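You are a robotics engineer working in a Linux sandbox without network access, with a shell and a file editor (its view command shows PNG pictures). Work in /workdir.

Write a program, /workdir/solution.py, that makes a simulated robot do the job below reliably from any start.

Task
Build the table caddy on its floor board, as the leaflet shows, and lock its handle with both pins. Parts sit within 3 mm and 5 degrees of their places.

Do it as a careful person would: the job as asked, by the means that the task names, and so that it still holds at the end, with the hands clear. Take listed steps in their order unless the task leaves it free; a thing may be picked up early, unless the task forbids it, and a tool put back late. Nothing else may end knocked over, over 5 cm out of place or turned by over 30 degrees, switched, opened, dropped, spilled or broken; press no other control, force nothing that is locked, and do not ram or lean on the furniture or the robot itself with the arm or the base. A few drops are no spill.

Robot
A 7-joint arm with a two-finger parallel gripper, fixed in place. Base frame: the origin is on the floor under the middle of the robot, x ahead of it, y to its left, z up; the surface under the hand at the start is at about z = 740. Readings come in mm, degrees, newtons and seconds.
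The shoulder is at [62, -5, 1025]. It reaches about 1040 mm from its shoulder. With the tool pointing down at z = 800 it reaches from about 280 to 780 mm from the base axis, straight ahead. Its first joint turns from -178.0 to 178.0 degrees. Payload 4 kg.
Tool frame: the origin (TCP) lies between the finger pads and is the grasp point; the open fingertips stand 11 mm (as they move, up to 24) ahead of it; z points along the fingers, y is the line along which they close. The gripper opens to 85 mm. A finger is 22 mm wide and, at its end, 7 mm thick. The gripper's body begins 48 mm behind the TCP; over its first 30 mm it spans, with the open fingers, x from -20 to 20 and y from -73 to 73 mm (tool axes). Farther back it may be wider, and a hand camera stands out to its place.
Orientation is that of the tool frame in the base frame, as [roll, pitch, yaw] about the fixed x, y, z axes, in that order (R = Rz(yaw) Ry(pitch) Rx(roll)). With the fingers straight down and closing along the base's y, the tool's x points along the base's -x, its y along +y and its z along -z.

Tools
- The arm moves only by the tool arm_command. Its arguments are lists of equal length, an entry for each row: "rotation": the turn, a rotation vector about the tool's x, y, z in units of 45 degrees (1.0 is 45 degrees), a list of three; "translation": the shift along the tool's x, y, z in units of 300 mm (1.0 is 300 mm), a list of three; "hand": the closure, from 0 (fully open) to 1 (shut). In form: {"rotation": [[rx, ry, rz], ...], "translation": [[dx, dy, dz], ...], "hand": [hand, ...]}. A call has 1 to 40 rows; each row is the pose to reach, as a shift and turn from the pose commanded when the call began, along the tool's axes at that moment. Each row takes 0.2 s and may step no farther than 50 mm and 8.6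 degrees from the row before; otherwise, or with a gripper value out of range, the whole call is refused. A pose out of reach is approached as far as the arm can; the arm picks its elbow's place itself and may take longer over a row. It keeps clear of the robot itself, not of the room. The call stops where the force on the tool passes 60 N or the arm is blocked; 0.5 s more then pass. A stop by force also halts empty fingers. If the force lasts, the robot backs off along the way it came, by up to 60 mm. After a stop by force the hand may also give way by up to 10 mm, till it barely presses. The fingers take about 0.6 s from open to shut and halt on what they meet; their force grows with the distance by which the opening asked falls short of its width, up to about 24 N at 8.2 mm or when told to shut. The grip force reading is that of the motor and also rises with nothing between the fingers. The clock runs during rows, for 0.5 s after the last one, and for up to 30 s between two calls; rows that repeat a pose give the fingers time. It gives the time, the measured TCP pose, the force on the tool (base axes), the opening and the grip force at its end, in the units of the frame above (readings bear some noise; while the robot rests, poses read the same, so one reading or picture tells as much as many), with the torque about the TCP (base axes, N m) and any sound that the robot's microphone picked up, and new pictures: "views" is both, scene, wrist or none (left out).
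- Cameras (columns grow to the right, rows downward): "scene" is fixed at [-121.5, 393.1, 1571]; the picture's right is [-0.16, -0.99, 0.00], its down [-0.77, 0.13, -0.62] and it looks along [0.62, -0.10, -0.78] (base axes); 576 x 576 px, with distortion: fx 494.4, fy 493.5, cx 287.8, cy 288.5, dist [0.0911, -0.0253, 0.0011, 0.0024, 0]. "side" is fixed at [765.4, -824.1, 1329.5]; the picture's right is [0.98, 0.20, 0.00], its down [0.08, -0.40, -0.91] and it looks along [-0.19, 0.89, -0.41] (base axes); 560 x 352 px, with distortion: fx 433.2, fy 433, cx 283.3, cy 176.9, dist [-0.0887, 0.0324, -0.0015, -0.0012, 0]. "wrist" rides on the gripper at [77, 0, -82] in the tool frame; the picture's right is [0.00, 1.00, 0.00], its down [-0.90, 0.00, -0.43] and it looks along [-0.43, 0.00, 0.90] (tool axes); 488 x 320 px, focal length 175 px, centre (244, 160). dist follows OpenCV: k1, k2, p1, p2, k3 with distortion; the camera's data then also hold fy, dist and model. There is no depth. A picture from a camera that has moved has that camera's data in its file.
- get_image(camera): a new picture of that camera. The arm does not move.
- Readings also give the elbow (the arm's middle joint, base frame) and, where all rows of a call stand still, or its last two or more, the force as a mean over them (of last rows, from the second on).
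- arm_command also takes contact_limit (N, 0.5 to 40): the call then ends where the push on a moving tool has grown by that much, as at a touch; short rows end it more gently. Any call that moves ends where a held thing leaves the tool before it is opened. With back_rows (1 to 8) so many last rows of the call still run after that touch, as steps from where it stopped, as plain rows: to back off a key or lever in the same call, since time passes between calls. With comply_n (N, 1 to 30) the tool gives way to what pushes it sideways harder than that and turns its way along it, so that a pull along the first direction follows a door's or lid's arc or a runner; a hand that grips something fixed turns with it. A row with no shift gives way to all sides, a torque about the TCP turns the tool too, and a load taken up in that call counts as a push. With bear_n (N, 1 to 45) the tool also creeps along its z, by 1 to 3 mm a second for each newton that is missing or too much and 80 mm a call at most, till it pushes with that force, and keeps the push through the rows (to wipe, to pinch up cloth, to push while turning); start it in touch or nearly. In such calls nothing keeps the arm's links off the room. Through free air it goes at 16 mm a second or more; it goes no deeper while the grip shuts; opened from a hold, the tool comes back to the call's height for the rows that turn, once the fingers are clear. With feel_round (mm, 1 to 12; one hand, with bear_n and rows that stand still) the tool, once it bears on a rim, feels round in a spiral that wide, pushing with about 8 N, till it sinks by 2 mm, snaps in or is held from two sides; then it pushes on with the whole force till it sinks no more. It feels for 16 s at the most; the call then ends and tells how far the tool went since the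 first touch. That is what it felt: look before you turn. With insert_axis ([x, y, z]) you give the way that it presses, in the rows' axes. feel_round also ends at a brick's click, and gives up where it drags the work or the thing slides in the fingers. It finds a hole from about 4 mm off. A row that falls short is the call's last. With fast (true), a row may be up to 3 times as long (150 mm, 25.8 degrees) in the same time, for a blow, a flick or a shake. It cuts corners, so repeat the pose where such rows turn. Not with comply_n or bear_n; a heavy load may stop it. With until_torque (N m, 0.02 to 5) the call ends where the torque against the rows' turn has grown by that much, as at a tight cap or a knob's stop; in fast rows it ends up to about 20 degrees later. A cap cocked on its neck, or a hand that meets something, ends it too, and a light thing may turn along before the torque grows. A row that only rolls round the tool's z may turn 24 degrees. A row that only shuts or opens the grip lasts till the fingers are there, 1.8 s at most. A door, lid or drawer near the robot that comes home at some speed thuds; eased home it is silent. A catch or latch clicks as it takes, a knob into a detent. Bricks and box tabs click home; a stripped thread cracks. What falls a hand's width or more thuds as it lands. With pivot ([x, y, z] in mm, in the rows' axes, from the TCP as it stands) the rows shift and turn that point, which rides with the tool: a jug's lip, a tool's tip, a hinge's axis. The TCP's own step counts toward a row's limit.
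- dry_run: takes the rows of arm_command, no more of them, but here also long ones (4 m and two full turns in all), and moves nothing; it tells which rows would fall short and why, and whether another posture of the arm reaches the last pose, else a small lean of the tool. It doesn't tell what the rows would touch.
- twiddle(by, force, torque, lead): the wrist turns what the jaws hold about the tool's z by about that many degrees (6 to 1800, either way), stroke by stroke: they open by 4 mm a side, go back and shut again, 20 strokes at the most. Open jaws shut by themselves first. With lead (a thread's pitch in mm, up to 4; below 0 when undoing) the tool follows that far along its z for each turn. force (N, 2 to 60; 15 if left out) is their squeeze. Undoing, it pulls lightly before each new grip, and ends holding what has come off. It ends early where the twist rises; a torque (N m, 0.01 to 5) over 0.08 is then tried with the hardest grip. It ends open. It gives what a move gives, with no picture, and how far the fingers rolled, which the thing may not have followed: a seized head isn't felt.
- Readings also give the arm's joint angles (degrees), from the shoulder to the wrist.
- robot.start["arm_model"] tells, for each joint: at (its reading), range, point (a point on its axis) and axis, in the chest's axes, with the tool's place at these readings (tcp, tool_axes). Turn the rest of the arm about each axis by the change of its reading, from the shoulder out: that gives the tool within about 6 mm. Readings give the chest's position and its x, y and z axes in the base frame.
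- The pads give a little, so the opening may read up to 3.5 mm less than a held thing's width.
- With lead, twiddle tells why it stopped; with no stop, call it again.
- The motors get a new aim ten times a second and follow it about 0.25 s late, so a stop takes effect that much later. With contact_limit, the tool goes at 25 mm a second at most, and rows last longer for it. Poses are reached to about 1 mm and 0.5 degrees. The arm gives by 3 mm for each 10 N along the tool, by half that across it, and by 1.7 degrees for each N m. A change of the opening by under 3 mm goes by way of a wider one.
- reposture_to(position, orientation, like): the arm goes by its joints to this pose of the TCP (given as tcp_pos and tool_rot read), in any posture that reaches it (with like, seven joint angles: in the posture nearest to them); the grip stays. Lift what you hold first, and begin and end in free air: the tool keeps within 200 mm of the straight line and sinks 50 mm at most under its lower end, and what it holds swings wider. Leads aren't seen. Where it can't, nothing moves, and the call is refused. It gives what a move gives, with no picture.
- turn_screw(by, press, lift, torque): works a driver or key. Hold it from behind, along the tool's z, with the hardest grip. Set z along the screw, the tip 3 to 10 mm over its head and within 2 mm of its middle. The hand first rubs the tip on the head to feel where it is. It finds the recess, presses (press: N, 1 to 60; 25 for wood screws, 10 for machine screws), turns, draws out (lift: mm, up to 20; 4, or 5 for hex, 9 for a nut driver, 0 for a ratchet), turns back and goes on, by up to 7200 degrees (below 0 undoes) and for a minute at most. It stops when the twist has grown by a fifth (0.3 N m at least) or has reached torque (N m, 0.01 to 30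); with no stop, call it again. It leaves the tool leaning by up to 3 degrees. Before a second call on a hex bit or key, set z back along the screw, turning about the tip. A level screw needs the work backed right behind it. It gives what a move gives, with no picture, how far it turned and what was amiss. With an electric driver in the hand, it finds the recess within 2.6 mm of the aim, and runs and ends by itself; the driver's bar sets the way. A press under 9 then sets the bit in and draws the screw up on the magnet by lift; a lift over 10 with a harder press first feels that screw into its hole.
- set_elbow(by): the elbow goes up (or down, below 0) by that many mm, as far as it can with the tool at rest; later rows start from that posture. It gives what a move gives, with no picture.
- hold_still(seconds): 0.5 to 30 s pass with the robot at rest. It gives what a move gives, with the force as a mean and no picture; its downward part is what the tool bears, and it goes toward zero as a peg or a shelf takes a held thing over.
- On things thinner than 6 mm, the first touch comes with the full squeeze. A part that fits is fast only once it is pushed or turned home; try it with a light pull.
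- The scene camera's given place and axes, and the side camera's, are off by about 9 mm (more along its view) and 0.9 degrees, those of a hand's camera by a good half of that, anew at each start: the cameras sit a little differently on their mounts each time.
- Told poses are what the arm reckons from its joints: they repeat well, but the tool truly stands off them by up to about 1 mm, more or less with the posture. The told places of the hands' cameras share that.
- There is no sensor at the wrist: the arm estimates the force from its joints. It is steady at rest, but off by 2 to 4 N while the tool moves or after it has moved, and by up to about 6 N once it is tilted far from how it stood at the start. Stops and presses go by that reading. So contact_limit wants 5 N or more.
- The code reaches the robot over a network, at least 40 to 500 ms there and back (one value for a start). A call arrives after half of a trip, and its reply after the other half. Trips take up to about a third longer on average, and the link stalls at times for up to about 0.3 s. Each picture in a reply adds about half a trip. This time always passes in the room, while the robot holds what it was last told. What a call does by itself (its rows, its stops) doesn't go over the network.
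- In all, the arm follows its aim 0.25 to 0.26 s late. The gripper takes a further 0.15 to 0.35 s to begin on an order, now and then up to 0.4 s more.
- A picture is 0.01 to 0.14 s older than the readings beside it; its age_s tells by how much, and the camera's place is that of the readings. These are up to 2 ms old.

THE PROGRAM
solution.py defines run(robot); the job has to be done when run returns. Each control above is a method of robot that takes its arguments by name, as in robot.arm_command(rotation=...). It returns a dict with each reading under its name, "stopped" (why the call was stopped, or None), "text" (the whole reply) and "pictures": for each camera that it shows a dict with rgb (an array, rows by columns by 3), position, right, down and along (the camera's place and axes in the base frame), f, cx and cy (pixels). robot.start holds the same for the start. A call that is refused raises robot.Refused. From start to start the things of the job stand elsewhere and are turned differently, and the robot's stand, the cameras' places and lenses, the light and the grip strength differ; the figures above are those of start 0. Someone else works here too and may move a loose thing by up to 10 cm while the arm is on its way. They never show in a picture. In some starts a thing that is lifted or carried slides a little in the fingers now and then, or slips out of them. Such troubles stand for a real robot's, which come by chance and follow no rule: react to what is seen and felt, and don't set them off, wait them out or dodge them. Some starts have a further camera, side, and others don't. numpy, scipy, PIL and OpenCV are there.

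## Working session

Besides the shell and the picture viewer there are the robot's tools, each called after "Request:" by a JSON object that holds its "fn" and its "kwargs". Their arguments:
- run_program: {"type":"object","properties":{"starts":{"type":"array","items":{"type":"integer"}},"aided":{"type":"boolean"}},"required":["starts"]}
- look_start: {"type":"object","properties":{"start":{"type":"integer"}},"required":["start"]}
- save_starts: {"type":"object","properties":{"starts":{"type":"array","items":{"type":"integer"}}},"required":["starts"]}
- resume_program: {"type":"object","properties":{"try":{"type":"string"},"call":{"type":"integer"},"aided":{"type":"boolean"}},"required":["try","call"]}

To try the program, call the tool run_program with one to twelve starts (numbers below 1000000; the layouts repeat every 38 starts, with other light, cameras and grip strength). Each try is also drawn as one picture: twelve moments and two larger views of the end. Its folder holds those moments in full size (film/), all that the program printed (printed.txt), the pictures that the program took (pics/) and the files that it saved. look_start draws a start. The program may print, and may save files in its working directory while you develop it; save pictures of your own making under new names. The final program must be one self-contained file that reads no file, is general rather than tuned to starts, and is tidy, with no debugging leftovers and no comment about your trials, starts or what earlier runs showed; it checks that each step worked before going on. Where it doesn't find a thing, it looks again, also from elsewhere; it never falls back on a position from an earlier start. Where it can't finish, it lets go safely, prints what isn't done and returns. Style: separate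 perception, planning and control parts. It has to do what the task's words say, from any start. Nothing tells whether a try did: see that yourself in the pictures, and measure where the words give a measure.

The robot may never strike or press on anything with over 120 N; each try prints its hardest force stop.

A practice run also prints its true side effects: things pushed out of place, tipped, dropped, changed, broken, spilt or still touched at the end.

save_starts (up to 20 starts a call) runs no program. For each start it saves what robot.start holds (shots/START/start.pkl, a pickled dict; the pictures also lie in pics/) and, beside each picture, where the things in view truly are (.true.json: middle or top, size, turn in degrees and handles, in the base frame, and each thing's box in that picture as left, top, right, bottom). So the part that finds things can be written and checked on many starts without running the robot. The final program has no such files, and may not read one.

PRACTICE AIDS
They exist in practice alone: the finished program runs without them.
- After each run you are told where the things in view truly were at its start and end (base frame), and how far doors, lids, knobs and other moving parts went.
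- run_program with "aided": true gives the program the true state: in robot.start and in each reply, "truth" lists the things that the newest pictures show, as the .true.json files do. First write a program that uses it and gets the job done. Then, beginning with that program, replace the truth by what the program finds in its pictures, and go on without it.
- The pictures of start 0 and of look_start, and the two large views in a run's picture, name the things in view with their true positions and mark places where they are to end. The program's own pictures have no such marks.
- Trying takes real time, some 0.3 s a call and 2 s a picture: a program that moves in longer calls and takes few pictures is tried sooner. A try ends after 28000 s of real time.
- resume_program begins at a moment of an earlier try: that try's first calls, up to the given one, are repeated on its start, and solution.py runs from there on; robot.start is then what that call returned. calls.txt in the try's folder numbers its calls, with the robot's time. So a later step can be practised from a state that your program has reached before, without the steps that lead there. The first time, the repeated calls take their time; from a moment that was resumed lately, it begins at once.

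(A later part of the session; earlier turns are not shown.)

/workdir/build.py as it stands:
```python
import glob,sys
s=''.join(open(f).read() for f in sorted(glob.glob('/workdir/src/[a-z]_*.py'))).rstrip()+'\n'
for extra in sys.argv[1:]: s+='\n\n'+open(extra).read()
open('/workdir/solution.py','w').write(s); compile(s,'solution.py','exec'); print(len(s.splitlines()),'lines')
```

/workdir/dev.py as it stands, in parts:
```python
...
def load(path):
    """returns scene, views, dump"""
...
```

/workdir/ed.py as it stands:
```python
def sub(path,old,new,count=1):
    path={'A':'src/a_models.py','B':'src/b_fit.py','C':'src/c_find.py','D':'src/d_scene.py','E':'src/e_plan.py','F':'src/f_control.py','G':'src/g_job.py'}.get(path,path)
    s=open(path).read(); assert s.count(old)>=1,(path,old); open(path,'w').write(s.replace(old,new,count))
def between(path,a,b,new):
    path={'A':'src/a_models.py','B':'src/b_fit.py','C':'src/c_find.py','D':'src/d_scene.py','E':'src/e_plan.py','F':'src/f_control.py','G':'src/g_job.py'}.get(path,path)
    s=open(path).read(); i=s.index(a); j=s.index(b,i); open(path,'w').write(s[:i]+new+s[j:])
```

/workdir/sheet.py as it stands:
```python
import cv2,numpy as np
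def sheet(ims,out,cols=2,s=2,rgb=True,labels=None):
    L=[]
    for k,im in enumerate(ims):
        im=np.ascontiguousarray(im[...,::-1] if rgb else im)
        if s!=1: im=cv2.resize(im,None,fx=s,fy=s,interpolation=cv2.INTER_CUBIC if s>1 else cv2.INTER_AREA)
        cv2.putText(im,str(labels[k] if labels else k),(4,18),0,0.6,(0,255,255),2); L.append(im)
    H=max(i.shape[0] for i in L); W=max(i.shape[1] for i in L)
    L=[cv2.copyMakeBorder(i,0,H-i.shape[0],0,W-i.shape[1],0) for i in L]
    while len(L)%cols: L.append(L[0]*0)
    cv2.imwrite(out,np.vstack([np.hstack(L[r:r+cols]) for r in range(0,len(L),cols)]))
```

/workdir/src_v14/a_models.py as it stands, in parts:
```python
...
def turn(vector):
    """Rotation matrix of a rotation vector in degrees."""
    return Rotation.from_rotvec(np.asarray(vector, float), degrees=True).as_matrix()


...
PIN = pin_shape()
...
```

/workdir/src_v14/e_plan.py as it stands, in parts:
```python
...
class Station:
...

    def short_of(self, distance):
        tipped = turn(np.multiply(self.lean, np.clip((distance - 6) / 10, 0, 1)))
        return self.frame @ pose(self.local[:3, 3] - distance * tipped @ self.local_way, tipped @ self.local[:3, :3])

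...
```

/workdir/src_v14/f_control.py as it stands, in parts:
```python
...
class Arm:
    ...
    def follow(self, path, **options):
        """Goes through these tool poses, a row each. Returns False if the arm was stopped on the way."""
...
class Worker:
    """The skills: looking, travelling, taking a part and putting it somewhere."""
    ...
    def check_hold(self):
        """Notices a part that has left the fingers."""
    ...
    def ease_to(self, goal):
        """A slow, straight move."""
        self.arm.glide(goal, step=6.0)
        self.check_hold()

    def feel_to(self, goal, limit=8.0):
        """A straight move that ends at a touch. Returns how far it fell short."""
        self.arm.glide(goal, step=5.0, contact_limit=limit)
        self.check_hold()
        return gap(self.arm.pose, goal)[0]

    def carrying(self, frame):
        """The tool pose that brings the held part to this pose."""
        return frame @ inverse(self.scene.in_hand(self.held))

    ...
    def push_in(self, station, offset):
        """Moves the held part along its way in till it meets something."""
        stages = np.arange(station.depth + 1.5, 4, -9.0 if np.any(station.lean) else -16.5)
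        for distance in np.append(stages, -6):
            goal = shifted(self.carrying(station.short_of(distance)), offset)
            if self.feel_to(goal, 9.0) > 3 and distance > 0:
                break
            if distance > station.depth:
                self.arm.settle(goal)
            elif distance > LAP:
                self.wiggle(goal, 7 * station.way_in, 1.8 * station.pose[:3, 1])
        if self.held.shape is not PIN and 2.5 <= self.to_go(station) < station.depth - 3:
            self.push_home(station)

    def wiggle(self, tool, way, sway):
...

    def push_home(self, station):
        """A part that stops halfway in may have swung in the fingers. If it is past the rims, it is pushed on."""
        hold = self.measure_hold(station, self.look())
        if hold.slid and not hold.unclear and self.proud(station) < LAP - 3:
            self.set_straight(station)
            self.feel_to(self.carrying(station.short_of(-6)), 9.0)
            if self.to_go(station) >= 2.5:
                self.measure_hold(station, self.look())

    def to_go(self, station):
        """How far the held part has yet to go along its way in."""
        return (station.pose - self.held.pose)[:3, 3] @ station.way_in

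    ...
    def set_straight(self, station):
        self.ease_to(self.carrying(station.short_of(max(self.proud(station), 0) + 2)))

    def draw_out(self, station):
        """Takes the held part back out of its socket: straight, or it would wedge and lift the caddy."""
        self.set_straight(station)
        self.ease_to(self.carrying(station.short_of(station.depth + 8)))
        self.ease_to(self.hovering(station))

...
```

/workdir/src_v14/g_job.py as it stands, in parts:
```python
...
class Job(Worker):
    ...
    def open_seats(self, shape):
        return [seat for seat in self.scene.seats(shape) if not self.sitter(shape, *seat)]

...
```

View /workdir/v/tl2.jpg

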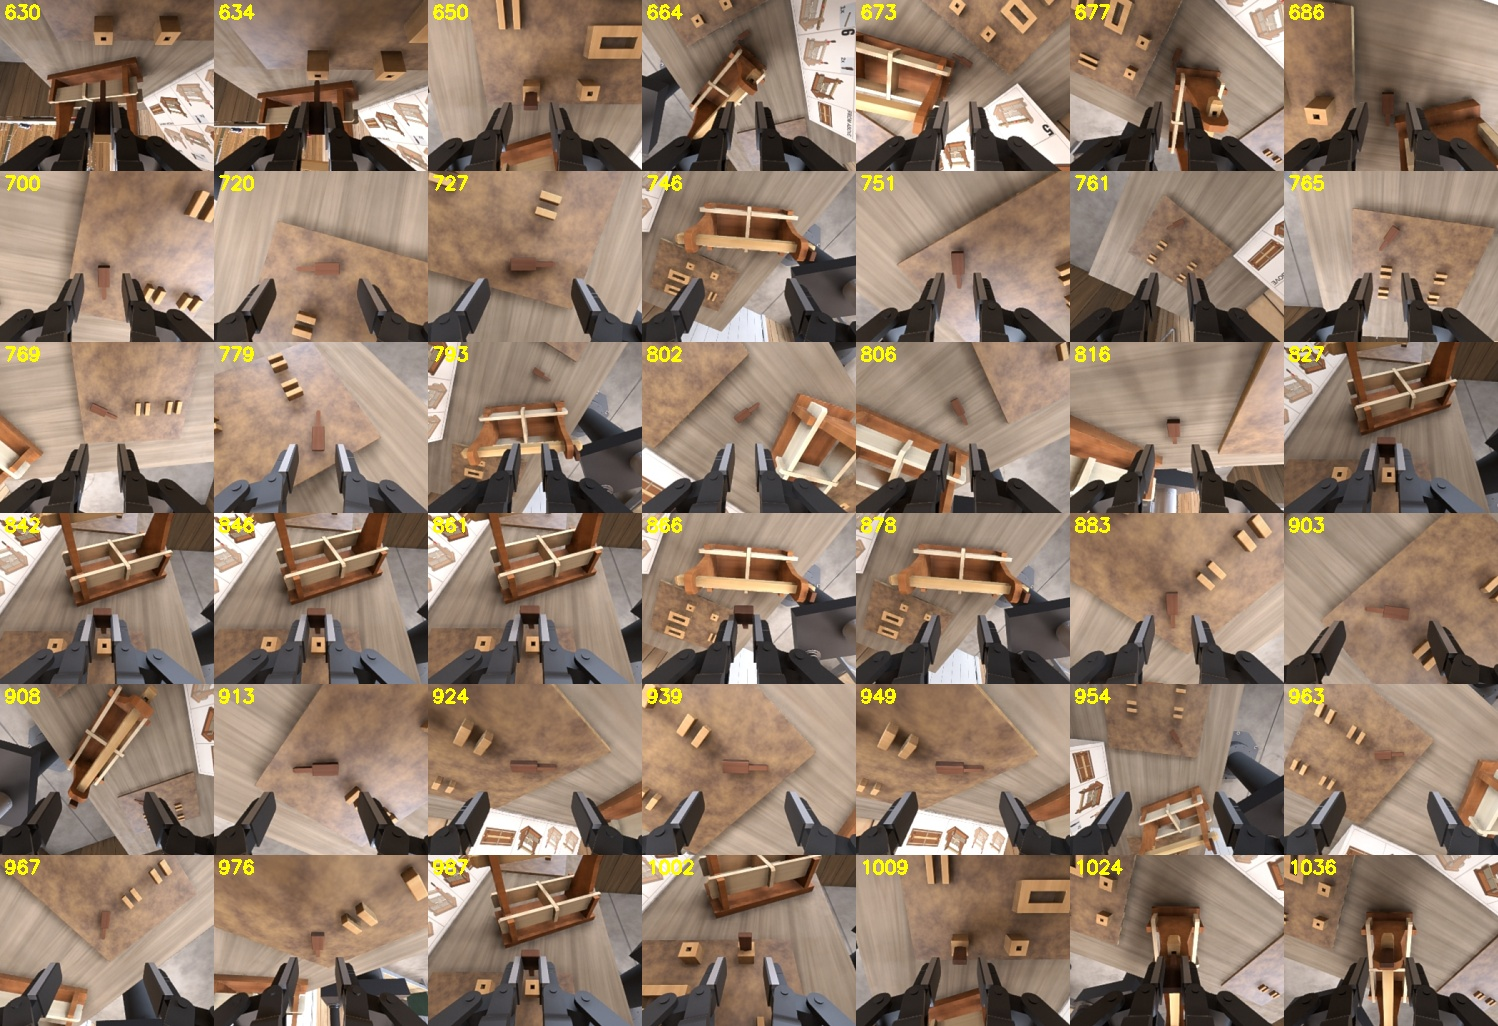

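```bash
cd /workdir && cat > e30.py <<'EOF'
from ed import *
sub('E','''    def short_of(self, distance):
        tipped = turn(np.multiply(self.lean, np.clip((distance - 6) / 10, 0, 1)))
''','''    def short_of(self, distance, leaning=None):
        """The part's pose that far out on its way, tipped by the share `leaning` of the lean or as the way has it."""
        tipped = turn(np.multiply(self.lean, np.clip((distance - 6) / 10, 0, 1) if leaning is None else leaning))
''')
sub('F','''        if self.held.shape is not PIN and 2.5 <= self.to_go(station) < station.depth - 3:
            self.push_home(station)
''','''        if 2.5 <= self.to_go(station) < station.depth - 3:
            (self.push_upright if self.held.shape is PIN else self.push_home)(station)
''')
sub('F','''    def push_home(self, station):
''','''    def push_upright(self, station):
        """A pin that stops halfway in has wedged by its lean."""
        self.ease_to(self.carrying(station.short_of(self.to_go(station), leaning=0)))
        self.feel_to(self.carrying(station.short_of(-6)), 9.0)

    def push_home(self, station):
''')
sub('F','''    def draw_out(self, station):
        """Takes the held part back out of its socket: straight, or it would wedge and lift the caddy."""
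        self.set_straight(station)
''','''    def work_loose(self, station):
        distances = np.arange(self.to_go(station), station.depth + 5, 0.5)
        self.arm.follow(self.carrying(station.short_of(distance, leaning=0.6 * np.sin(row * np.pi / 4)))
                        for row, distance in enumerate(distances))
        self.check_hold()

    def draw_out(self, station):
        """Takes the held part back out so that it doesn't wedge and lift the caddy: a pin rocking, others straight."""
        if self.held.shape is PIN and self.to_go(station) < station.depth - 3:
            self.work_loose(station)
        else:
            self.set_straight(station)
''')
EOF
python e30.py && diff -r src src_v14; cat > x_pinfault.py <<'EOF'
_F={'stop':1,'deny':1}
_feel=Worker.feel_to; _pi=Worker.push_in; _ih=Worker.is_home
def _push_in(s,st,off):
    s._st=st if s.held.shape is PIN and st.parent is s.scene.bar else None
    try: return _pi(s,st,off)
    finally: s._st=None
def _feel_to(s,goal,limit=8.0):
    st=getattr(s,'_st',None)
    if st is not None and _F['stop'] and s.to_go(st)<18:
        _F['stop']-=1; print('forced stop at',round(s.to_go(st),1)); return 9.0
    return _feel(s,goal,limit)
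def _is_home(s,st):
    r=_ih(s,st)
    if s.held.shape is PIN: print('pin short',round(s.to_go(st),1),r)
    if r and s.held.shape is PIN and st.parent is s.scene.bar and _F['deny'] and len(s.open_seats(PIN))==1:
        _F['deny']-=1; print('forced draw out'); return False
    return r
Worker.push_in=_push_in; Worker.feel_to=_feel_to; Worker.is_home=_is_home
EOF
python build.py x_debug.py x_pinfault.py
```

```text
diff -r src/e_plan.py src_v14/e_plan.py
215,217c215,216
<     def short_of(self, distance, leaning=None):
<         """The part's pose that far out on its way, tipped by the share `leaning` of the lean or as the way has it."""
<         tipped = turn(np.multiply(self.lean, np.clip((distance - 6) / 10, 0, 1) if leaning is None else leaning))
---
>     def short_of(self, distance):
>         tipped = turn(np.multiply(self.lean, np.clip((distance - 6) / 10, 0, 1)))
diff -r src/f_control.py src_v14/f_control.py
373,374c373,374
<         if 2.5 <= self.to_go(station) < station.depth - 3:
<             (self.push_upright if self.held.shape is PIN else self.push_home)(station)
---
>         if self.held.shape is not PIN and 2.5 <= self.to_go(station) < station.depth - 3:
>             self.push_home(station)
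381,385d380
<     def push_upright(self, station):
<         """A pin that stops halfway in has wedged by its lean."""
<         self.ease_to(self.carrying(station.short_of(self.to_go(station), leaning=0)))
<         self.feel_to(self.carrying(station.short_of(-6)), 9.0)
< 
406,411d400
<     def work_loose(self, station):
<         distances = np.arange(self.to_go(station), station.depth + 5, 0.5)
<         self.arm.follow(self.carrying(station.short_of(distance, leaning=0.6 * np.sin(row * np.pi / 4)))
<                         for row, distance in enumerate(distances))
<         self.check_hold()
< 
413,417c402,403
<         """Takes the held part back out so that it doesn't wedge and lift the caddy: a pin rocking, others straight."""
<         if self.held.shape is PIN and self.to_go(station) < station.depth - 3:
<             self.work_loose(station)
<         else:
<             self.set_straight(station)
---
>         """Takes the held part back out of its socket: straight, or it would wedge and lift the caddy."""
>         self.set_straight(station)
2883 lines
```

Request:
{"fn": "run_program", "kwargs": {"starts": [723,729]}}

```text
start 723: the program ran to its end; ended at 834 s after 494 calls; force stops 0; side effects: none; picture: runs/052_start723/film.png
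truly, at the start (base frame, mm): caddy floor middle [490.0, 497.0, 748.0], turned -164.0 degrees; end board middle [185.0, 759.0, 845.0], turned 52.0 degrees; side rail middle [640.0, 293.0, 767.0], turned 46.0 degrees; end board middle [236.0, 720.0, 845.0], turned 52.0 degrees; side rail middle [682.0, 253.0, 767.0], turned 46.0 degrees; short divider middle [129.0, 638.0, 767.0], turned -38.0 degrees; handle bar middle [413.0, 310.0, 754.0], turned 150.0 degrees; locking pin middle [223.0, 597.0, 779.0], turned -38.0 degrees; locking pin middle [272.0, 660.0, 779.0], turned -38.0 degrees; parts board middle [629.0, 304.0, 750.0], turned -44.0 degrees
truly, at the end (base frame, mm): caddy floor middle [491.0, 497.0, 748.0], turned -164.0 degrees; end board middle [582.0, 524.0, 834.0], turned 106.0 degrees; side rail middle [479.0, 538.0, 798.0], turned 16.0 degrees; end board middle [399.0, 472.0, 834.0], turned 106.0 degrees; side rail middle [502.0, 457.0, 798.0], turned -164.0 degrees; short divider middle [491.0, 497.0, 798.0], turned -74.0 degrees; handle bar middle [490.0, 497.0, 901.0], turned -164.0 degrees; locking pin middle [389.0, 468.0, 913.0], turned 16.0 degrees; locking pin middle [592.0, 526.0, 913.0], turned -164.0 degrees; caddy leaflet middle [648.0, 691.0, 873.0], turned -45.0 degrees; parts board middle [629.0, 304.0, 750.0], turned -44.0 degrees; parts board middle [203.0, 685.0, 757.0], turned -38.0 degrees
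forced stop at 16.9
pin short -0.8 True
pin short 0.1 True
forced draw out
pin short 23.6 False
pin short 23.6 False
pin short 0.2 True
The caddy is built and its handle is locked with both pins.
troubles: 0 [] t 833.2

start 729: the program ran to its end; ended at 634 s after 429 calls; force stops 0; side effects: none; picture: runs/052_start729/film.png
truly, at the start (base frame, mm): caddy floor middle [425.0, 328.0, 748.0], turned 13.0 degrees; end board middle [222.0, 632.0, 845.0], turned 36.0 degrees; side rail middle [675.0, 132.0, 767.0], turned 49.0 degrees; end board middle [261.0, 580.0, 845.0], turned 36.0 degrees; side rail middle [718.0, 94.0, 767.0], turned 49.0 degrees; short divider middle [136.0, 531.0, 767.0], turned -54.0 degrees; handle bar middle [698.0, 221.0, 757.0], turned 41.0 degrees; locking pin middle [215.0, 465.0, 779.0], turned -54.0 degrees; locking pin middle [280.0, 513.0, 779.0], turned -54.0 degrees; parts board middle [663.0, 142.0, 750.0], turned -41.0 degrees
truly, at the end (base frame, mm): caddy floor middle [425.0, 328.0, 748.0], turned 14.0 degrees; end board middle [333.0, 305.0, 834.0], turned 104.0 degrees; side rail middle [415.0, 368.0, 798.0], turned 14.0 degrees; end board middle [517.0, 350.0, 834.0], turned -76.0 degrees; side rail middle [435.0, 287.0, 798.0], turned 14.0 degrees; short divider middle [426.0, 327.0, 798.0], turned -76.0 degrees; handle bar middle [424.0, 328.0, 901.0], turned 14.0 degrees; locking pin middle [527.0, 353.0, 913.0], turned 14.0 degrees; locking pin middle [321.0, 302.0, 913.0], turned -166.0 degrees; caddy leaflet middle [584.0, 575.0, 873.0], turned -45.0 degrees; parts board middle [663.0, 142.0, 750.0], turned -41.0 degrees; parts board middle [222.0, 557.0, 757.0], turned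 -54.0 degrees
forced stop at 16.9
pin short 0.5 True
pin short -0.8 True
forced draw out
pin short -0.9 True
The caddy is built and its handle is locked with both pins.
troubles: 1 ['146:floor board is not where it was'] t 633.6
```

```bash
cd /workdir && python build.py && awk 'length>120' solution.py | wc -l; for s in 723 729; do awk '/TAKE.*pin/{f=1} f' runs/052_start$s/log.txt | grep -v "^\[.*\]     arm_command" | cut -c1-130 | grep -v "hold " | head -34; done
```

```text
2772 lines
0
[327   564] TAKE pin 2 w16 tip[ 0. 18.  7.] tilt30
[333   580] follow_up pin 2 True moved [-0.3  -0.51  0.23  0.68  0.38  0.  ] barx 0.0 wr0.94/16 sc1.00/15 
[340   594]   taken w 15.6 [ 54.   61.3 -14.6  51.5 -19.8  64.9  89.1]
[340   594] PUT handle bar [106.   0.   8.  -0.  -0. -90.] w16 tip[ 0. 18.  7.] tilt30
[344   603] follow_up handle bar True moved [-0.32  0.17  0.19 -0.07  0.02  0.01] barx 0.0 wr1.00/25 sc1.00/58 
[348   608] follow_up handle bar True moved [-0.2  -0.03  0.36 -0.04  0.01 -0.06] barx 0.4 wr0.92/24 sc1.00/59 
[355   620]   pushed: short -0.8 off [ 0.08  0.43 -0.83  0.27 -0.03 -0.  ] [ 64.3  52.2  32.1  57.  -12.   49.9 -27.5]
[360   626] follow_up pin 2 True moved [ 0.1  -0.64  0.33  0.65 -0.19  0.29] barx 0.5 wr0.91/17 sc1.00/6 
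[360   626] TAKE pin 1 w16 tip[0. 8. 5.] tilt1
[365   637] follow_up pin 1 True moved [-1.62  0.46 -0.2  -0.44 -0.77 -1.02] barx 0.5 wr1.00/23 sc0.92/12 
[372   650]   taken w 15.9 [74.4 51.7 -2.1 62.   1.7 66.1 64.9]
[372   650] PUT handle bar [-106.    0.    8.    0.    0.   90.] w16 tip[0. 8. 5.] tilt0
[376   656] follow_up handle bar True moved [-0.23 -0.43 -0.62 -0.05  0.04  0.01] barx 0.7 wr0.95/39 sc1.00/59 
[380   661] follow_up handle bar True moved [ 0.49  0.05 -0.27 -0.04  0.03  0.  ] barx 0.7 wr1.00/37 sc0.97/58 
[387   673]   pushed: short 0.1 off [ 0.29 -0.59  0.11 -0.51 -0.03  0.02] [ 48.7  40.6 -13.   68.5   8.7  72.1 134.5]
[394   691] follow_up handle bar True moved [-1.89 -0.37  0.59  0.06 -0.06  0.08] barx 2.1 wr0.99/41 sc0.95/58 
[398   697] follow_up handle bar True moved [-0.17  0.24 -0.29 -0.03  0.02  0.  ] barx 2.4 wr1.00/37 sc0.93/57 
[403   705]   pushed: short 23.4 off [ 0.51  1.29 23.42 -4.92  0.02 -0.09] [ 50.1  36.5 -13.4  71.9  11.6  69.8 131.4]
[409   712] follow_up handle bar True moved [ 0.88 -0.19 -0.04  0.06  0.04  0.02] barx 1.7 wr0.98/39 sc0.92/58 
[413   718] follow_up handle bar True moved [ 0.76  0.07 -0.3  -0.07 -0.04  0.04] barx 1.2 wr1.00/37 sc0.93/57 
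[418   726]   pushed: short 23.7 off [ 0.54  3.16 23.75 -5.12 -0.05  0.17] [ 49.4  36.5 -14.7  72.1  12.6  69.7 131. ]
[424   733] follow_up handle bar True moved [-1.28 -0.1   0.08  0.11 -0.03 -0.06] barx 1.9 wr0.97/39 sc0.95/58 
[428   738] follow_up handle bar True moved [ 0.13  0.03 -0.07 -0.07 -0.01  0.  ] barx 1.9 wr1.00/35 sc0.96/57 
[435   750]   pushed: short 0.2 off [ 0.29 -2.49  0.21 -0.1  -0.25  0.01] [ 46.5  41.1 -17.   68.3  11.1  72.5 133.1]
[440   755] follow_up pin 1 True moved [ 0.55 -0.39  0.03  0.42 -0.29 -0.15] barx 2.0 wr0.83/24 sc0.87/15 
[440   755] INSPECT
[450   769] follow_up end board 1 True moved [ 0.31 -0.1  -0.02  0.04 -0.01 -0.29] barx 1.8 sc0.82/62 wr0.90/41 si0.90/51 
[450   769] follow_up end board 2 True moved [-0.04 -0.   -0.02 -0.01  0.01 -0.  ] barx 1.8 sc0.96/54 wr0.88/58 si0.91/49 
[450   769]    {'end board 1': [95.0, -0.1, 0.0, 0.0, -0.0, -90.1], 'end board 2': [-95.1, -0.0, 0.0, -0.3, 0.4, -90.1], 'side rai
[450   769] TAKE handle bar w16 tip[-22.   0. -10.] tilt0
[456   783] follow_up handle bar True moved [-0.64  0.46  1.15  0.25  0.07 -0.06] barx 2.2 wr0.96/114 sc0.95/43 
[462   794]   taken w 15.9 [ 44.6  52.6 -15.1  49.3  11.9  79.5 139.2]
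[470   800] follow_up floor board True moved [-0.01 -0.04  0.    0.02  0.03  0.03]  wr0.97/8 sc1.00/65 
[470   800] DRAG 0.0 lean [np.float64(-0.1), np.float64(-0.2)] bar [ -0.03  -0.33 144.87]
[335   496] TAKE pin 1 w16 tip[ 0. -9.  5.] tilt0
[340   504] follow_up pin 1 True moved [-0.25 -0.39  0.14 -0.65 -0.15 -0.01] barx -0.5 wr0.96/23 sc1.00/12 
[347   516]   taken w 16.0 [  88.3   37.6   27.2   95.7  -20.1   51.5 -106.9]
[347   516] PUT handle bar [-106.    0.    8.   -0.   -0.  -90.] w16 tip[ 0. -9.  5.] tilt0
[351   522] follow_up handle bar True moved [-0.1  -0.31 -0.6   0.13 -0.01  0.04] barx -0.6 wr1.00/32 sc0.96/57 
[355   526] follow_up handle bar True moved [ 0.21  0.09 -0.23 -0.04  0.06 -0.02] barx -0.8 wr1.00/31 sc0.99/57 
[362   536]   pushed: short 0.5 off [ 0.61 -0.69  0.5   0.1  -0.03 -0.01] [ 44.6  44.2  17.8  61.7 -12.9  75.9 -14.9]
[367   541] follow_up pin 1 True moved [ 0.56 -0.42  0.23  0.37  0.5   0.18] barx -1.2 wr0.96/23 sc0.89/9 
[367   541] TAKE pin 2 w16 tip[ 0. -9.  5.] tilt0
[372   548] follow_up pin 2 True moved [-0.33 -0.04 -0.29 -0.86 -0.38  0.02] barx -1.2 wr0.91/22 sc1.00/13 
[379   559]   taken w 16.0 [  82.7   45.2   29.5   80.9  -23.    59.4 -102.8]
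[379   559] PUT handle bar [106.   0.   8.   0.   0.  90.] w16 tip[ 0. -9.  5.] tilt0
[384   571] follow_up handle bar True moved [ 0.23  0.13  0.25  0.08 -0.   -0.03] barx -0.8 wr0.93/34 sc0.77/43 
[388   575] follow_up handle bar True moved [-0.   -0.01  0.29 -0.07  0.01  0.04] barx -0.8 wr1.00/34 sc0.90/20 
[395   584]   pushed: short -0.8 off [-0.14  0.39 -0.81  0.24  0.    0.11] [ 49.5  18.3  -0.4 106.    0.6  55.3 143.4]
[402   602] follow_up handle bar True moved [ 1.78  0.11  0.01 -0.    0.06  0.1 ] barx 0.6 wr0.97/32 sc0.82/44 
[406   607] follow_up handle bar True moved [ 0.25 -0.25  0.09  0.04 -0.01  0.05] barx 0.9 wr1.00/33 sc0.94/23 
[413   616]   pushed: short -0.9 off [-0.31  0.51 -0.91  0.01 -0.05 -0.06] [ 49.7  18.3  -0.5 106.1   0.8  55.4 143. ]
[418   621] follow_up pin 2 True moved [-0.05  0.19  0.18 -0.77  0.42 -0.04] barx 1.2 wr0.86/21 sc0.93/15 
[418   621] INSPECT
[425   633]     set_elbow 0 [ 425.6  327.7 1040.3] F [0.5 0.5 1.6] w 36.0  [ 60.1  26.6  30.1  75.7 -13.2  80.9 -68.6] 
[429   634] follow_up end board 1 True moved [-0.1  -0.2  -0.21 -0.06  0.    0.04] barx 0.9 sc0.93/56 wr0.93/40 si0.94/38 
[429   634] follow_up end board 2 True moved [-0.02  0.03  0.02  0.   -0.    0.01] barx 0.9 sc0.88/74 wr0.97/39 si0.95/43 
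[429   634]    {'end board 1': [-95.0, 0.1, -0.0, 0.0, 0.1, 90.1], 'end board 2': [95.1, -0.1, 0.0, 0.2, -0.1, -89.9], 'side rail 
[429   634] cpu 57.514921276
```

```bash
cd /workdir && cp -r src src_v15 && python build.py && cp solution.py solution_clean_v15.py && tail -14 solution.py && python -m pyflakes solution.py 2>&1 | head; grep -n -i "start [0-9]\|trial\|earlier run\|TODO\|tried before" solution.py; sed -n 1,30p solution.py
```

```text
2772 lines
        with contextlib.suppress(Trouble):
            self.travel(self.lookout(self.arm.pose[:3, 3], LOOKOUT_Z, 0))


def run(robot):
    job = Job(robot)
    try:
        job.survey()
        job.build()
        print("The caddy is built and its handle is locked with both pins.")
    except Exception as reason:     # whatever it is, the robot must not be left holding a part
        job.stand_down()
        missing = [f"{len(job.open_seats(shape))} x {STEPS[shape]}" for shape in job.undone()]
        print(f"Stopped: {reason}. Not done: {', '.join(missing + ['the final check'])}.")
python3.13: No module named pyflakes
619:    trials = np.vstack([np.zeros(len(deviation)), 1.3 * random.normal(size=(4000, len(deviation)))])
622:        columns = np.clip(np.round(2 * trials @ rows.T + strength.shape[1] // 2).astype(int), 0, strength.shape[1] - 1)
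623:        merit = blurred[np.arange(len(rows)), columns].mean(1) - 0.003 * np.sum(trials ** 2, axis=1)
624:        best = trials[np.argsort(-merit)[:40]]
627:        trials = np.vstack([best, np.repeat(best, 40, axis=0) + noise])
"""Builds the table caddy: end boards, side rails, divider, handle bar and two pins.

Sections: geometry, models of the parts and of the hand, perception, planning, control, the job.
Lengths are in mm and angles in degrees; a pose is a 4 x 4 matrix in the robot's base frame.
"""
import collections
import contextlib
import functools
import itertools

import cv2
import numpy as np
from scipy.spatial import cKDTree
from scipy.spatial.transform import Rotation

# ======================================================================================
# Geometry
# ======================================================================================

X, Y, Z = np.eye(3)


def turn(vector):
    """Rotation matrix of a rotation vector in degrees."""
    return Rotation.from_rotvec(np.asarray(vector, float), degrees=True).as_matrix()


def turn_vector(matrix):
    return Rotation.from_matrix(matrix).as_rotvec(degrees=True)
```

Request:
{"fn": "run_program", "kwargs": {"starts": [734,735,736,737,738,739,740,741,742,743,744,745]}}

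```text
start 734: the program ran to its end; ended at 481 s after 229 calls; force stops 0; side effects: caddy divider on the floor; picture: runs/053_start734/film.png
truly, at the start (base frame, mm): caddy floor middle [394.0, 233.0, 748.0], turned 116.0 degrees; end board middle [266.0, 593.0, 845.0], turned 45.0 degrees; side rail middle [669.0, 106.0, 767.0], turned 42.0 degrees; end board middle [312.0, 546.0, 845.0], turned 45.0 degrees; side rail middle [707.0, 63.0, 767.0], turned 42.0 degrees; short divider middle [194.0, 480.0, 767.0], turned -45.0 degrees; handle bar middle [617.0, 264.0, 755.0], turned 104.0 degrees; locking pin middle [282.0, 426.0, 779.0], turned -45.0 degrees; locking pin middle [339.0, 483.0, 779.0], turned -45.0 degrees; parts board middle [276.0, 518.0, 757.0], turned -45.0 degrees
truly, at the end (base frame, mm): caddy floor middle [395.0, 233.0, 748.0], turned 116.0 degrees; end board middle [354.0, 318.0, 834.0], turned 26.0 degrees; side rail middle [433.0, 251.0, 798.0], turned -64.0 degrees; end board middle [437.0, 147.0, 834.0], turned 26.0 degrees; side rail middle [358.0, 215.0, 798.0], turned -64.0 degrees; short divider middle [565.0, 202.0, 4.0], turned -126.0 degrees; handle bar middle [617.0, 264.0, 755.0], turned 104.0 degrees; locking pin middle [283.0, 427.0, 779.0], turned -45.0 degrees; locking pin middle [340.0, 483.0, 779.0], turned -45.0 degrees
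Stopped: the divider is nowhere to be seen. Not done: 1 x divider, 1 x handle bar, 2 x locking pin, the final check.

start 735: the program ran to its end; ended at 642 s after 405 calls; force stops 0; side effects: none; picture: runs/053_start735/film.png
truly, at the start (base frame, mm): caddy floor middle [249.0, 382.0, 748.0], turned -154.0 degrees; end board middle [84.0, 711.0, 845.0], turned 48.0 degrees; side rail middle [492.0, 186.0, 767.0], turned 43.0 degrees; end board middle [132.0, 667.0, 845.0], turned 48.0 degrees; side rail middle [532.0, 144.0, 767.0], turned 43.0 degrees; short divider middle [18.0, 595.0, 767.0], turned -42.0 degrees; handle bar middle [359.0, 284.0, 748.0], turned 42.0 degrees; locking pin middle [109.0, 546.0, 779.0], turned -42.0 degrees; locking pin middle [163.0, 605.0, 779.0], turned -42.0 degrees; parts board middle [98.0, 637.0, 757.0], turned -42.0 degrees
truly, at the end (base frame, mm): caddy floor middle [249.0, 382.0, 748.0], turned -154.0 degrees; end board middle [334.0, 424.0, 834.0], turned -64.0 degrees; side rail middle [267.0, 345.0, 798.0], turned 26.0 degrees; end board middle [163.0, 340.0, 834.0], turned -64.0 degrees; side rail middle [230.0, 420.0, 798.0], turned 26.0 degrees; short divider middle [249.0, 383.0, 798.0], turned 116.0 degrees; handle bar middle [249.0, 382.0, 901.0], turned -154.0 degrees; locking pin middle [154.0, 336.0, 913.0], turned -154.0 degrees; locking pin middle [343.0, 428.0, 913.0], turned 26.0 degrees; caddy leaflet middle [516.0, 561.0, 873.0], turned -45.0 degrees; parts board middle [97.0, 637.0, 757.0], turned -43.0 degrees; parts board middle [482.0, 197.0, 750.0], turned -47.0 degrees
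The caddy is built and its handle is locked with both pins.

start 736: the program ran to its end; ended at 571 s after 399 calls; force stops 0; side effects: none; picture: runs/053_start736/film.png
truly, at the start (base frame, mm): caddy floor middle [379.0, 406.0, 748.0], turned 16.0 degrees; end board middle [137.0, 661.0, 845.0], turned 42.0 degrees; side rail middle [572.0, 169.0, 767.0], turned 44.0 degrees; end board middle [181.0, 613.0, 845.0], turned 42.0 degrees; side rail middle [612.0, 127.0, 767.0], turned 44.0 degrees; short divider middle [61.0, 551.0, 767.0], turned -48.0 degrees; handle bar middle [496.0, 212.0, 757.0], turned 50.0 degrees; locking pin middle [147.0, 494.0, 779.0], turned -48.0 degrees; locking pin middle [206.0, 548.0, 779.0], turned -48.0 degrees; parts board middle [561.0, 180.0, 750.0], turned -46.0 degrees
truly, at the end (base frame, mm): caddy floor middle [379.0, 406.0, 748.0], turned 16.0 degrees; end board middle [288.0, 380.0, 834.0], turned -74.0 degrees; side rail middle [368.0, 446.0, 798.0], turned 16.0 degrees; end board middle [471.0, 431.0, 834.0], turned -74.0 degrees; side rail middle [391.0, 365.0, 798.0], turned -164.0 degrees; short divider middle [379.0, 406.0, 798.0], turned -74.0 degrees; handle bar middle [379.0, 406.0, 901.0], turned 16.0 degrees; locking pin middle [481.0, 434.0, 913.0], turned 15.0 degrees; locking pin middle [278.0, 377.0, 913.0], turned -163.0 degrees; caddy leaflet middle [572.0, 629.0, 873.0], turned -44.0 degrees; parts board middle [561.0, 180.0, 750.0], turned -46.0 degrees; parts board middle [143.0, 585.0, 757.0], turned -48.0 degrees
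The caddy is built and its handle is locked with both pins.

start 737: the program ran to its end; ended at 552 s after 378 calls; force stops 0; side effects: none; picture: runs/053_start737/film.png
truly, at the start (base frame, mm): caddy floor middle [498.0, 484.0, 748.0], turned 38.0 degrees; end board middle [220.0, 752.0, 845.0], turned 29.0 degrees; side rail middle [638.0, 281.0, 767.0], turned 39.0 degrees; end board middle [251.0, 695.0, 845.0], turned 29.0 degrees; side rail middle [675.0, 236.0, 767.0], turned 39.0 degrees; short divider middle [120.0, 664.0, 767.0], turned -61.0 degrees; handle bar middle [555.0, 308.0, 757.0], turned -164.0 degrees; locking pin middle [190.0, 588.0, 779.0], turned -61.0 degrees; locking pin middle [260.0, 626.0, 779.0], turned -61.0 degrees; parts board middle [209.0, 678.0, 757.0], turned -61.0 degrees
truly, at the end (base frame, mm): caddy floor middle [499.0, 484.0, 748.0], turned 38.0 degrees; end board middle [425.0, 425.0, 834.0], turned 128.0 degrees; side rail middle [525.0, 451.0, 798.0], turned 38.0 degrees; end board middle [574.0, 542.0, 834.0], turned -52.0 degrees; side rail middle [473.0, 517.0, 798.0], turned 38.0 degrees; short divider middle [499.0, 484.0, 798.0], turned 128.0 degrees; handle bar middle [500.0, 485.0, 901.0], turned -142.0 degrees; locking pin middle [418.0, 419.0, 913.0], turned -142.0 degrees; locking pin middle [583.0, 550.0, 913.0], turned -142.0 degrees; caddy leaflet middle [640.0, 689.0, 873.0], turned -44.0 degrees; parts board middle [628.0, 292.0, 750.0], turned -51.0 degrees
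The caddy is built and its handle is locked with both pins.

start 738: the program ran to its end; ended at 754 s after 432 calls; force stops 0; side effects: none; picture: runs/053_start738/film.png
truly, at the start (base frame, mm): caddy floor middle [381.0, 508.0, 748.0], turned -111.0 degrees; end board middle [198.0, 804.0, 845.0], turned 42.0 degrees; side rail middle [618.0, 348.0, 767.0], turned 41.0 degrees; end board middle [241.0, 755.0, 845.0], turned 42.0 degrees; side rail middle [656.0, 305.0, 767.0], turned 41.0 degrees; short divider middle [121.0, 695.0, 767.0], turned -48.0 degrees; handle bar middle [533.0, 377.0, 757.0], turned -129.0 degrees; locking pin middle [206.0, 637.0, 779.0], turned -48.0 degrees; locking pin middle [266.0, 690.0, 779.0], turned -48.0 degrees; parts board middle [204.0, 729.0, 757.0], turned -48.0 degrees
truly, at the end (base frame, mm): caddy floor middle [381.0, 509.0, 748.0], turned -111.0 degrees; end board middle [415.0, 598.0, 834.0], turned -21.0 degrees; side rail middle [421.0, 494.0, 798.0], turned 69.0 degrees; end board middle [348.0, 420.0, 834.0], turned 159.0 degrees; side rail middle [342.0, 524.0, 798.0], turned 69.0 degrees; short divider middle [382.0, 509.0, 798.0], turned 159.0 degrees; handle bar middle [382.0, 509.0, 901.0], turned -111.0 degrees; locking pin middle [344.0, 410.0, 913.0], turned 69.0 degrees; locking pin middle [419.0, 608.0, 913.0], turned -111.0 degrees; parts board middle [608.0, 360.0, 750.0], turned -49.0 degrees; parts board middle [204.0, 729.0, 757.0], turned -48.0 degrees; caddy leaflet middle [563.0, 824.0, 873.0], turned -48.0 degrees
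The caddy is built and its handle is locked with both pins.

start 739: the program ran to its end; ended at 696 s after 412 calls; force stops 0; side effects: none; picture: runs/053_start739/film.png
truly, at the start (base frame, mm): caddy floor middle [498.0, 384.0, 748.0], turned 68.0 degrees; end board middle [258.0, 694.0, 845.0], turned 35.0 degrees; side rail middle [633.0, 167.0, 767.0], turned 48.0 degrees; end board middle [295.0, 640.0, 845.0], turned 35.0 degrees; side rail middle [676.0, 128.0, 767.0], turned 48.0 degrees; short divider middle [168.0, 595.0, 767.0], turned -55.0 degrees; handle bar middle [361.0, 279.0, 748.0], turned -52.0 degrees; locking pin middle [245.0, 527.0, 779.0], turned -55.0 degrees; locking pin middle [311.0, 573.0, 779.0], turned -55.0 degrees; parts board middle [255.0, 619.0, 757.0], turned -55.0 degrees
truly, at the end (base frame, mm): caddy floor middle [500.0, 387.0, 748.0], turned 69.0 degrees; end board middle [534.0, 476.0, 834.0], turned -21.0 degrees; side rail middle [460.0, 402.0, 798.0], turned 69.0 degrees; end board middle [466.0, 299.0, 834.0], turned 159.0 degrees; side rail middle [539.0, 372.0, 798.0], turned 69.0 degrees; short divider middle [500.0, 387.0, 798.0], turned -21.0 degrees; handle bar middle [499.0, 387.0, 901.0], turned 69.0 degrees; locking pin middle [537.0, 486.0, 913.0], turned 69.0 degrees; locking pin middle [462.0, 288.0, 913.0], turned 69.0 degrees; caddy leaflet middle [671.0, 595.0, 873.0], turned -46.0 degrees; parts board middle [622.0, 177.0, 750.0], turned -42.0 degrees; parts board middle [255.0, 619.0, 757.0], turned -55.0 degrees
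The caddy is built and its handle is locked with both pins.

start 740: the program ran to its end; ended at 718 s after 434 calls; force stops 0; side effects: none; picture: runs/053_start740/film.png
truly, at the start (base frame, mm): caddy floor middle [413.0, 404.0, 748.0], turned -51.0 degrees; end board middle [250.0, 715.0, 845.0], turned 46.0 degrees; side rail middle [625.0, 200.0, 767.0], turned 48.0 degrees; end board middle [297.0, 670.0, 845.0], turned 46.0 degrees; side rail middle [668.0, 161.0, 767.0], turned 48.0 degrees; short divider middle [181.0, 600.0, 767.0], turned -44.0 degrees; handle bar middle [580.0, 285.0, 757.0], turned 44.0 degrees; locking pin middle [271.0, 549.0, 779.0], turned -44.0 degrees; locking pin middle [326.0, 607.0, 779.0], turned -44.0 degrees; parts board middle [614.0, 210.0, 750.0], turned -42.0 degrees; caddy leaflet middle [674.0, 589.0, 873.0], turned -44.0 degrees
truly, at the end (base frame, mm): caddy floor middle [412.0, 403.0, 748.0], turned -52.0 degrees; end board middle [353.0, 478.0, 834.0], turned 38.0 degrees; side rail middle [445.0, 429.0, 798.0], turned 128.0 degrees; end board middle [470.0, 328.0, 834.0], turned 38.0 degrees; side rail middle [378.0, 377.0, 798.0], turned 128.0 degrees; short divider middle [412.0, 403.0, 798.0], turned -142.0 degrees; handle bar middle [411.0, 404.0, 901.0], turned -52.0 degrees; locking pin middle [476.0, 320.0, 913.0], turned 128.0 degrees; locking pin middle [346.0, 487.0, 913.0], turned 128.0 degrees; caddy leaflet middle [674.0, 589.0, 873.0], turned -44.0 degrees; parts board middle [606.0, 221.0, 750.0], turned -39.0 degrees; parts board middle [262.0, 641.0, 757.0], turned -44.0 degrees
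The caddy is built and its handle is locked with both pins.

start 741: the program ran to its end; ended at 773 s after 431 calls; force stops 0; side effects: none; picture: runs/053_start741/film.png
truly, at the start (base frame, mm): caddy floor middle [390.0, 403.0, 748.0], turned -55.0 degrees; end board middle [252.0, 768.0, 845.0], turned 53.0 degrees; side rail middle [658.0, 220.0, 767.0], turned 35.0 degrees; end board middle [304.0, 729.0, 845.0], turned 53.0 degrees; side rail middle [691.0, 172.0, 767.0], turned 35.0 degrees; short divider middle [198.0, 646.0, 767.0], turned -37.0 degrees; handle bar middle [723.0, 232.0, 757.0], turned -145.0 degrees; locking pin middle [293.0, 606.0, 779.0], turned -37.0 degrees; locking pin middle [341.0, 670.0, 779.0], turned -37.0 degrees; parts board middle [649.0, 232.0, 750.0], turned -55.0 degrees
truly, at the end (base frame, mm): caddy floor middle [390.0, 404.0, 748.0], turned -55.0 degrees; end board middle [336.0, 483.0, 834.0], turned 35.0 degrees; side rail middle [424.0, 429.0, 798.0], turned 125.0 degrees; end board middle [444.0, 327.0, 834.0], turned -145.0 degrees; side rail middle [355.0, 381.0, 798.0], turned 125.0 degrees; short divider middle [390.0, 405.0, 798.0], turned 34.0 degrees; handle bar middle [390.0, 405.0, 901.0], turned -55.0 degrees; locking pin middle [450.0, 319.0, 913.0], turned 125.0 degrees; locking pin middle [330.0, 493.0, 913.0], turned -55.0 degrees; parts board middle [649.0, 232.0, 750.0], turned -55.0 degrees; parts board middle [273.0, 696.0, 757.0], turned -37.0 degrees; caddy leaflet middle [683.0, 655.0, 873.0], turned -45.0 degrees
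The caddy is built and its handle is locked with both pins.

start 742: the program ran to its end; ended at 655 s after 424 calls; force stops 0; side effects: none; picture: runs/053_start742/film.png
truly, at the start (base frame, mm): caddy floor middle [413.0, 440.0, 748.0], turned -139.0 degrees; end board middle [272.0, 689.0, 845.0], turned 47.0 degrees; side rail middle [686.0, 156.0, 767.0], turned 52.0 degrees; end board middle [319.0, 645.0, 845.0], turned 47.0 degrees; side rail middle [732.0, 120.0, 767.0], turned 52.0 degrees; short divider middle [205.0, 574.0, 767.0], turned -43.0 degrees; handle bar middle [627.0, 252.0, 757.0], turned -132.0 degrees; locking pin middle [294.0, 524.0, 779.0], turned -43.0 degrees; locking pin middle [349.0, 582.0, 779.0], turned -43.0 degrees; parts board middle [675.0, 165.0, 750.0], turned -38.0 degrees
truly, at the end (base frame, mm): caddy floor middle [413.0, 440.0, 748.0], turned -138.0 degrees; end board middle [342.0, 377.0, 834.0], turned -48.0 degrees; side rail middle [385.0, 471.0, 798.0], turned 42.0 degrees; end board middle [484.0, 503.0, 834.0], turned 131.0 degrees; side rail middle [441.0, 409.0, 798.0], turned 42.0 degrees; short divider middle [413.0, 440.0, 798.0], turned -49.0 degrees; handle bar middle [413.0, 440.0, 901.0], turned -139.0 degrees; locking pin middle [493.0, 510.0, 913.0], turned 42.0 degrees; locking pin middle [334.0, 370.0, 913.0], turned 41.0 degrees; caddy leaflet middle [671.0, 591.0, 873.0], turned -47.0 degrees; parts board middle [285.0, 615.0, 757.0], turned -43.0 degrees
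The caddy is built and its handle is locked with both pins.

start 743: the program ran to its end; ended at 578 s after 391 calls; force stops 0; side effects: none; picture: runs/053_start743/film.png
truly, at the start (base frame, mm): caddy floor middle [414.0, 360.0, 748.0], turned 3.0 degrees; end board middle [170.0, 628.0, 845.0], turned 37.0 degrees; side rail middle [578.0, 139.0, 767.0], turned 45.0 degrees; end board middle [210.0, 576.0, 845.0], turned 37.0 degrees; side rail middle [619.0, 98.0, 767.0], turned 45.0 degrees; short divider middle [85.0, 525.0, 767.0], turned -53.0 degrees; handle bar middle [647.0, 21.0, 748.0], turned -130.0 degrees; locking pin middle [166.0, 461.0, 779.0], turned -53.0 degrees; locking pin middle [229.0, 509.0, 779.0], turned -53.0 degrees; parts board middle [171.0, 553.0, 757.0], turned -53.0 degrees
truly, at the end (base frame, mm): caddy floor middle [415.0, 359.0, 748.0], turned 3.0 degrees; end board middle [320.0, 354.0, 834.0], turned -87.0 degrees; side rail middle [412.0, 401.0, 798.0], turned 3.0 degrees; end board middle [509.0, 365.0, 834.0], turned -87.0 degrees; side rail middle [417.0, 317.0, 798.0], turned -177.0 degrees; short divider middle [414.0, 359.0, 798.0], turned -87.0 degrees; handle bar middle [416.0, 359.0, 901.0], turned 4.0 degrees; locking pin middle [521.0, 366.0, 913.0], turned 4.0 degrees; locking pin middle [310.0, 352.0, 913.0], turned 3.0 degrees; caddy leaflet middle [577.0, 549.0, 873.0], turned -45.0 degrees; parts board middle [567.0, 150.0, 750.0], turned -45.0 degrees; parts board middle [172.0, 553.0, 757.0], turned -53.0 degrees
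The caddy is built and its handle is locked with both pins.

start 744: the program ran to its end; ended at 894 s after 538 calls; force stops 0; side effects: none; picture: runs/053_start744/film.png
truly, at the start (base frame, mm): caddy floor middle [305.0, 420.0, 748.0], turned -52.0 degrees; end board middle [162.0, 755.0, 845.0], turned 25.0 degrees; side rail middle [579.0, 295.0, 767.0], turned 43.0 degrees; end board middle [189.0, 696.0, 845.0], turned 25.0 degrees; side rail middle [619.0, 252.0, 767.0], turned 43.0 degrees; short divider middle [57.0, 674.0, 767.0], turned -65.0 degrees; handle bar middle [630.0, 163.0, 748.0], turned -136.0 degrees; locking pin middle [121.0, 594.0, 779.0], turned -65.0 degrees; locking pin middle [194.0, 627.0, 779.0], turned -65.0 degrees; parts board middle [569.0, 306.0, 750.0], turned -47.0 degrees; caddy leaflet middle [589.0, 670.0, 873.0], turned -44.0 degrees
truly, at the end (base frame, mm): caddy floor middle [299.0, 427.0, 748.0], turned -53.0 degrees; end board middle [356.0, 351.0, 834.0], turned 37.0 degrees; side rail middle [266.0, 403.0, 798.0], turned 127.0 degrees; end board middle [243.0, 504.0, 834.0], turned 37.0 degrees; side rail middle [333.0, 453.0, 798.0], turned 127.0 degrees; short divider middle [299.0, 427.0, 798.0], turned 37.0 degrees; handle bar middle [299.0, 427.0, 901.0], turned -53.0 degrees; locking pin middle [236.0, 512.0, 913.0], turned -53.0 degrees; locking pin middle [362.0, 342.0, 913.0], turned 127.0 degrees; parts board middle [146.0, 682.0, 757.0], turned -65.0 degrees; parts board middle [570.0, 305.0, 750.0], turned -47.0 degrees; caddy leaflet middle [589.0, 670.0, 873.0], turned -44.0 degrees
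The caddy is built and its handle is locked with both pins.

start 745: the program ran to its end; ended at 565 s after 387 calls; force stops 0; side effects: none; picture: runs/053_start745/film.png
truly, at the start (base frame, mm): caddy floor middle [427.0, 359.0, 748.0], turned -163.0 degrees; end board middle [239.0, 611.0, 845.0], turned 53.0 degrees; side rail middle [703.0, 145.0, 767.0], turned 39.0 degrees; end board middle [291.0, 572.0, 845.0], turned 53.0 degrees; side rail middle [739.0, 100.0, 767.0], turned 39.0 degrees; short divider middle [185.0, 489.0, 767.0], turned -37.0 degrees; handle bar middle [566.0, 209.0, 755.0], turned -116.0 degrees; locking pin middle [280.0, 449.0, 779.0], turned -37.0 degrees; locking pin middle [328.0, 513.0, 779.0], turned -37.0 degrees; parts board middle [693.0, 157.0, 750.0], turned -51.0 degrees
truly, at the end (base frame, mm): caddy floor middle [427.0, 360.0, 748.0], turned -163.0 degrees; end board middle [518.0, 388.0, 834.0], turned 107.0 degrees; side rail middle [439.0, 320.0, 798.0], turned 17.0 degrees; end board middle [336.0, 332.0, 834.0], turned 107.0 degrees; side rail middle [415.0, 400.0, 798.0], turned 17.0 degrees; short divider middle [427.0, 360.0, 798.0], turned 107.0 degrees; handle bar middle [427.0, 360.0, 901.0], turned 17.0 degrees; locking pin middle [326.0, 329.0, 913.0], turned 18.0 degrees; locking pin middle [528.0, 391.0, 913.0], turned 17.0 degrees; parts board middle [260.0, 539.0, 757.0], turned -37.0 degrees; caddy leaflet middle [568.0, 659.0, 873.0], turned -36.0 degrees; parts board middle [694.0, 156.0, 750.0], turned -51.0 degrees
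The caddy is built and its handle is locked with both pins.
```

```bash
cd /workdir && ls runs/053_start734/pics | grep png | sort -n | awk -F_ '$1>=165' | tr '\n' ' '; echo; sed -n 160,205p runs/053_start734/calls.txt | tr '\n' ';'; python - <<'EOF'
import glob,cv2,json
from sheet import sheet
fs=sorted(glob.glob('runs/053_start734/pics/*.png'),key=lambda f:int(f.split('/')[-1].split('_')[0]))
fs=[f for f in fs if 175<=int(f.split('/')[-1].split('_')[0])<=235 and 'side' not in f][:20]
ims=[]
print()
for f in fs:
    im=cv2.imread(f)
    if 'scene' in f: im=im[100:480,0:576]
    ims.append(cv2.resize(im,(375,246)))
    if 'wrist' in f: print(f[-13:], json.load(open(f[:-3]+'json'))['position'], json.load(open(f[:-3]+'json'))['along'])
sheet(ims,'v/tl2.jpg',cols=4,s=1,rgb=False,labels=[f.split('/')[-1][:-4] for f in fs])
EOF
```

```text
165_scene.png 175_wrist.png 176_scene.png 181_wrist.png 182_scene.png 185_wrist.png 186_scene.png 199_wrist.png 200_scene.png 205_wrist.png 206_scene.png 219_scene.png 220_wrist.png 221_side.png 224_scene.png 225_wrist.png 226_side.png 230_scene.png 231_wrist.png 232_side.png 235_scene.png 236_wrist.png 237_side.png 240_scene.png 241_wrist.png 242_side.png 245_scene.png 246_wrist.png 247_side.png 251_scene.png 252_wrist.png 253_side.png 
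160 316.6 s arm_command;161 317.9 s hold_still;162 318.2 s get_image;163 318.8 s get_image;164 320.5 s arm_command;165 321.9 s arm_command;166 323.4 s arm_command;167 324.9 s arm_command;168 326.9 s arm_command;169 332.5 s arm_command;170 334.2 s arm_command;171 335.9 s arm_command;172 338.0 s arm_command;173 340.2 s arm_command;174 341.6 s hold_still;175 341.9 s get_image;176 342.5 s get_image;177 344.5 s arm_command;178 350.9 s arm_command;179 353.9 s arm_command;180 355.3 s hold_still;181 355.6 s get_image;182 356.1 s get_image;183 357.8 s arm_command;184 360.2 s arm_command;185 361.8 s arm_command;186 363.2 s arm_command;187 364.7 s arm_command;188 366.5 s arm_command;189 369.2 s arm_command;190 373.1 s arm_command;191 374.9 s arm_command;192 376.9 s arm_command;193 378.2 s hold_still;194 378.6 s get_image;195 379.1 s get_image;196 379.6 s get_image;197 383.7 s arm_command;198 385.1 s hold_still;199 385.5 s get_image;200 386.0 s get_image;201 386.5 s get_image;202 397.7 s arm_command;203 400.2 s arm_command;204 401.5 s hold_still;205 401.9 s get_image;
175_wrist.png [457.5, 202.4, 913.5] [-0.1916, 0.3821, -0.9041]
181_wrist.png [456.2, 201.8, 988.8] [-0.1851, 0.3758, -0.908]
185_wrist.png [457.5, 201.0, 936.2] [-0.1907, 0.3808, -0.9048]
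199_wrist.png [458.4, 201.6, 939.8] [-0.1888, 0.3769, -0.9068]
205_wrist.png [140.9, 533.9, 913.6] [0.2958, -0.3091, -0.9039]
220_wrist.png [213.1, 470.7, 1121.7] [0.2385, -0.3599, -0.9019]
225_wrist.png [191.8, 363.1, 1120.7] [0.3606, 0.2461, -0.8997]
231_wrist.png [333.3, 413.1, 1120.8] [-0.4351, -0.0342, -0.8997]
```

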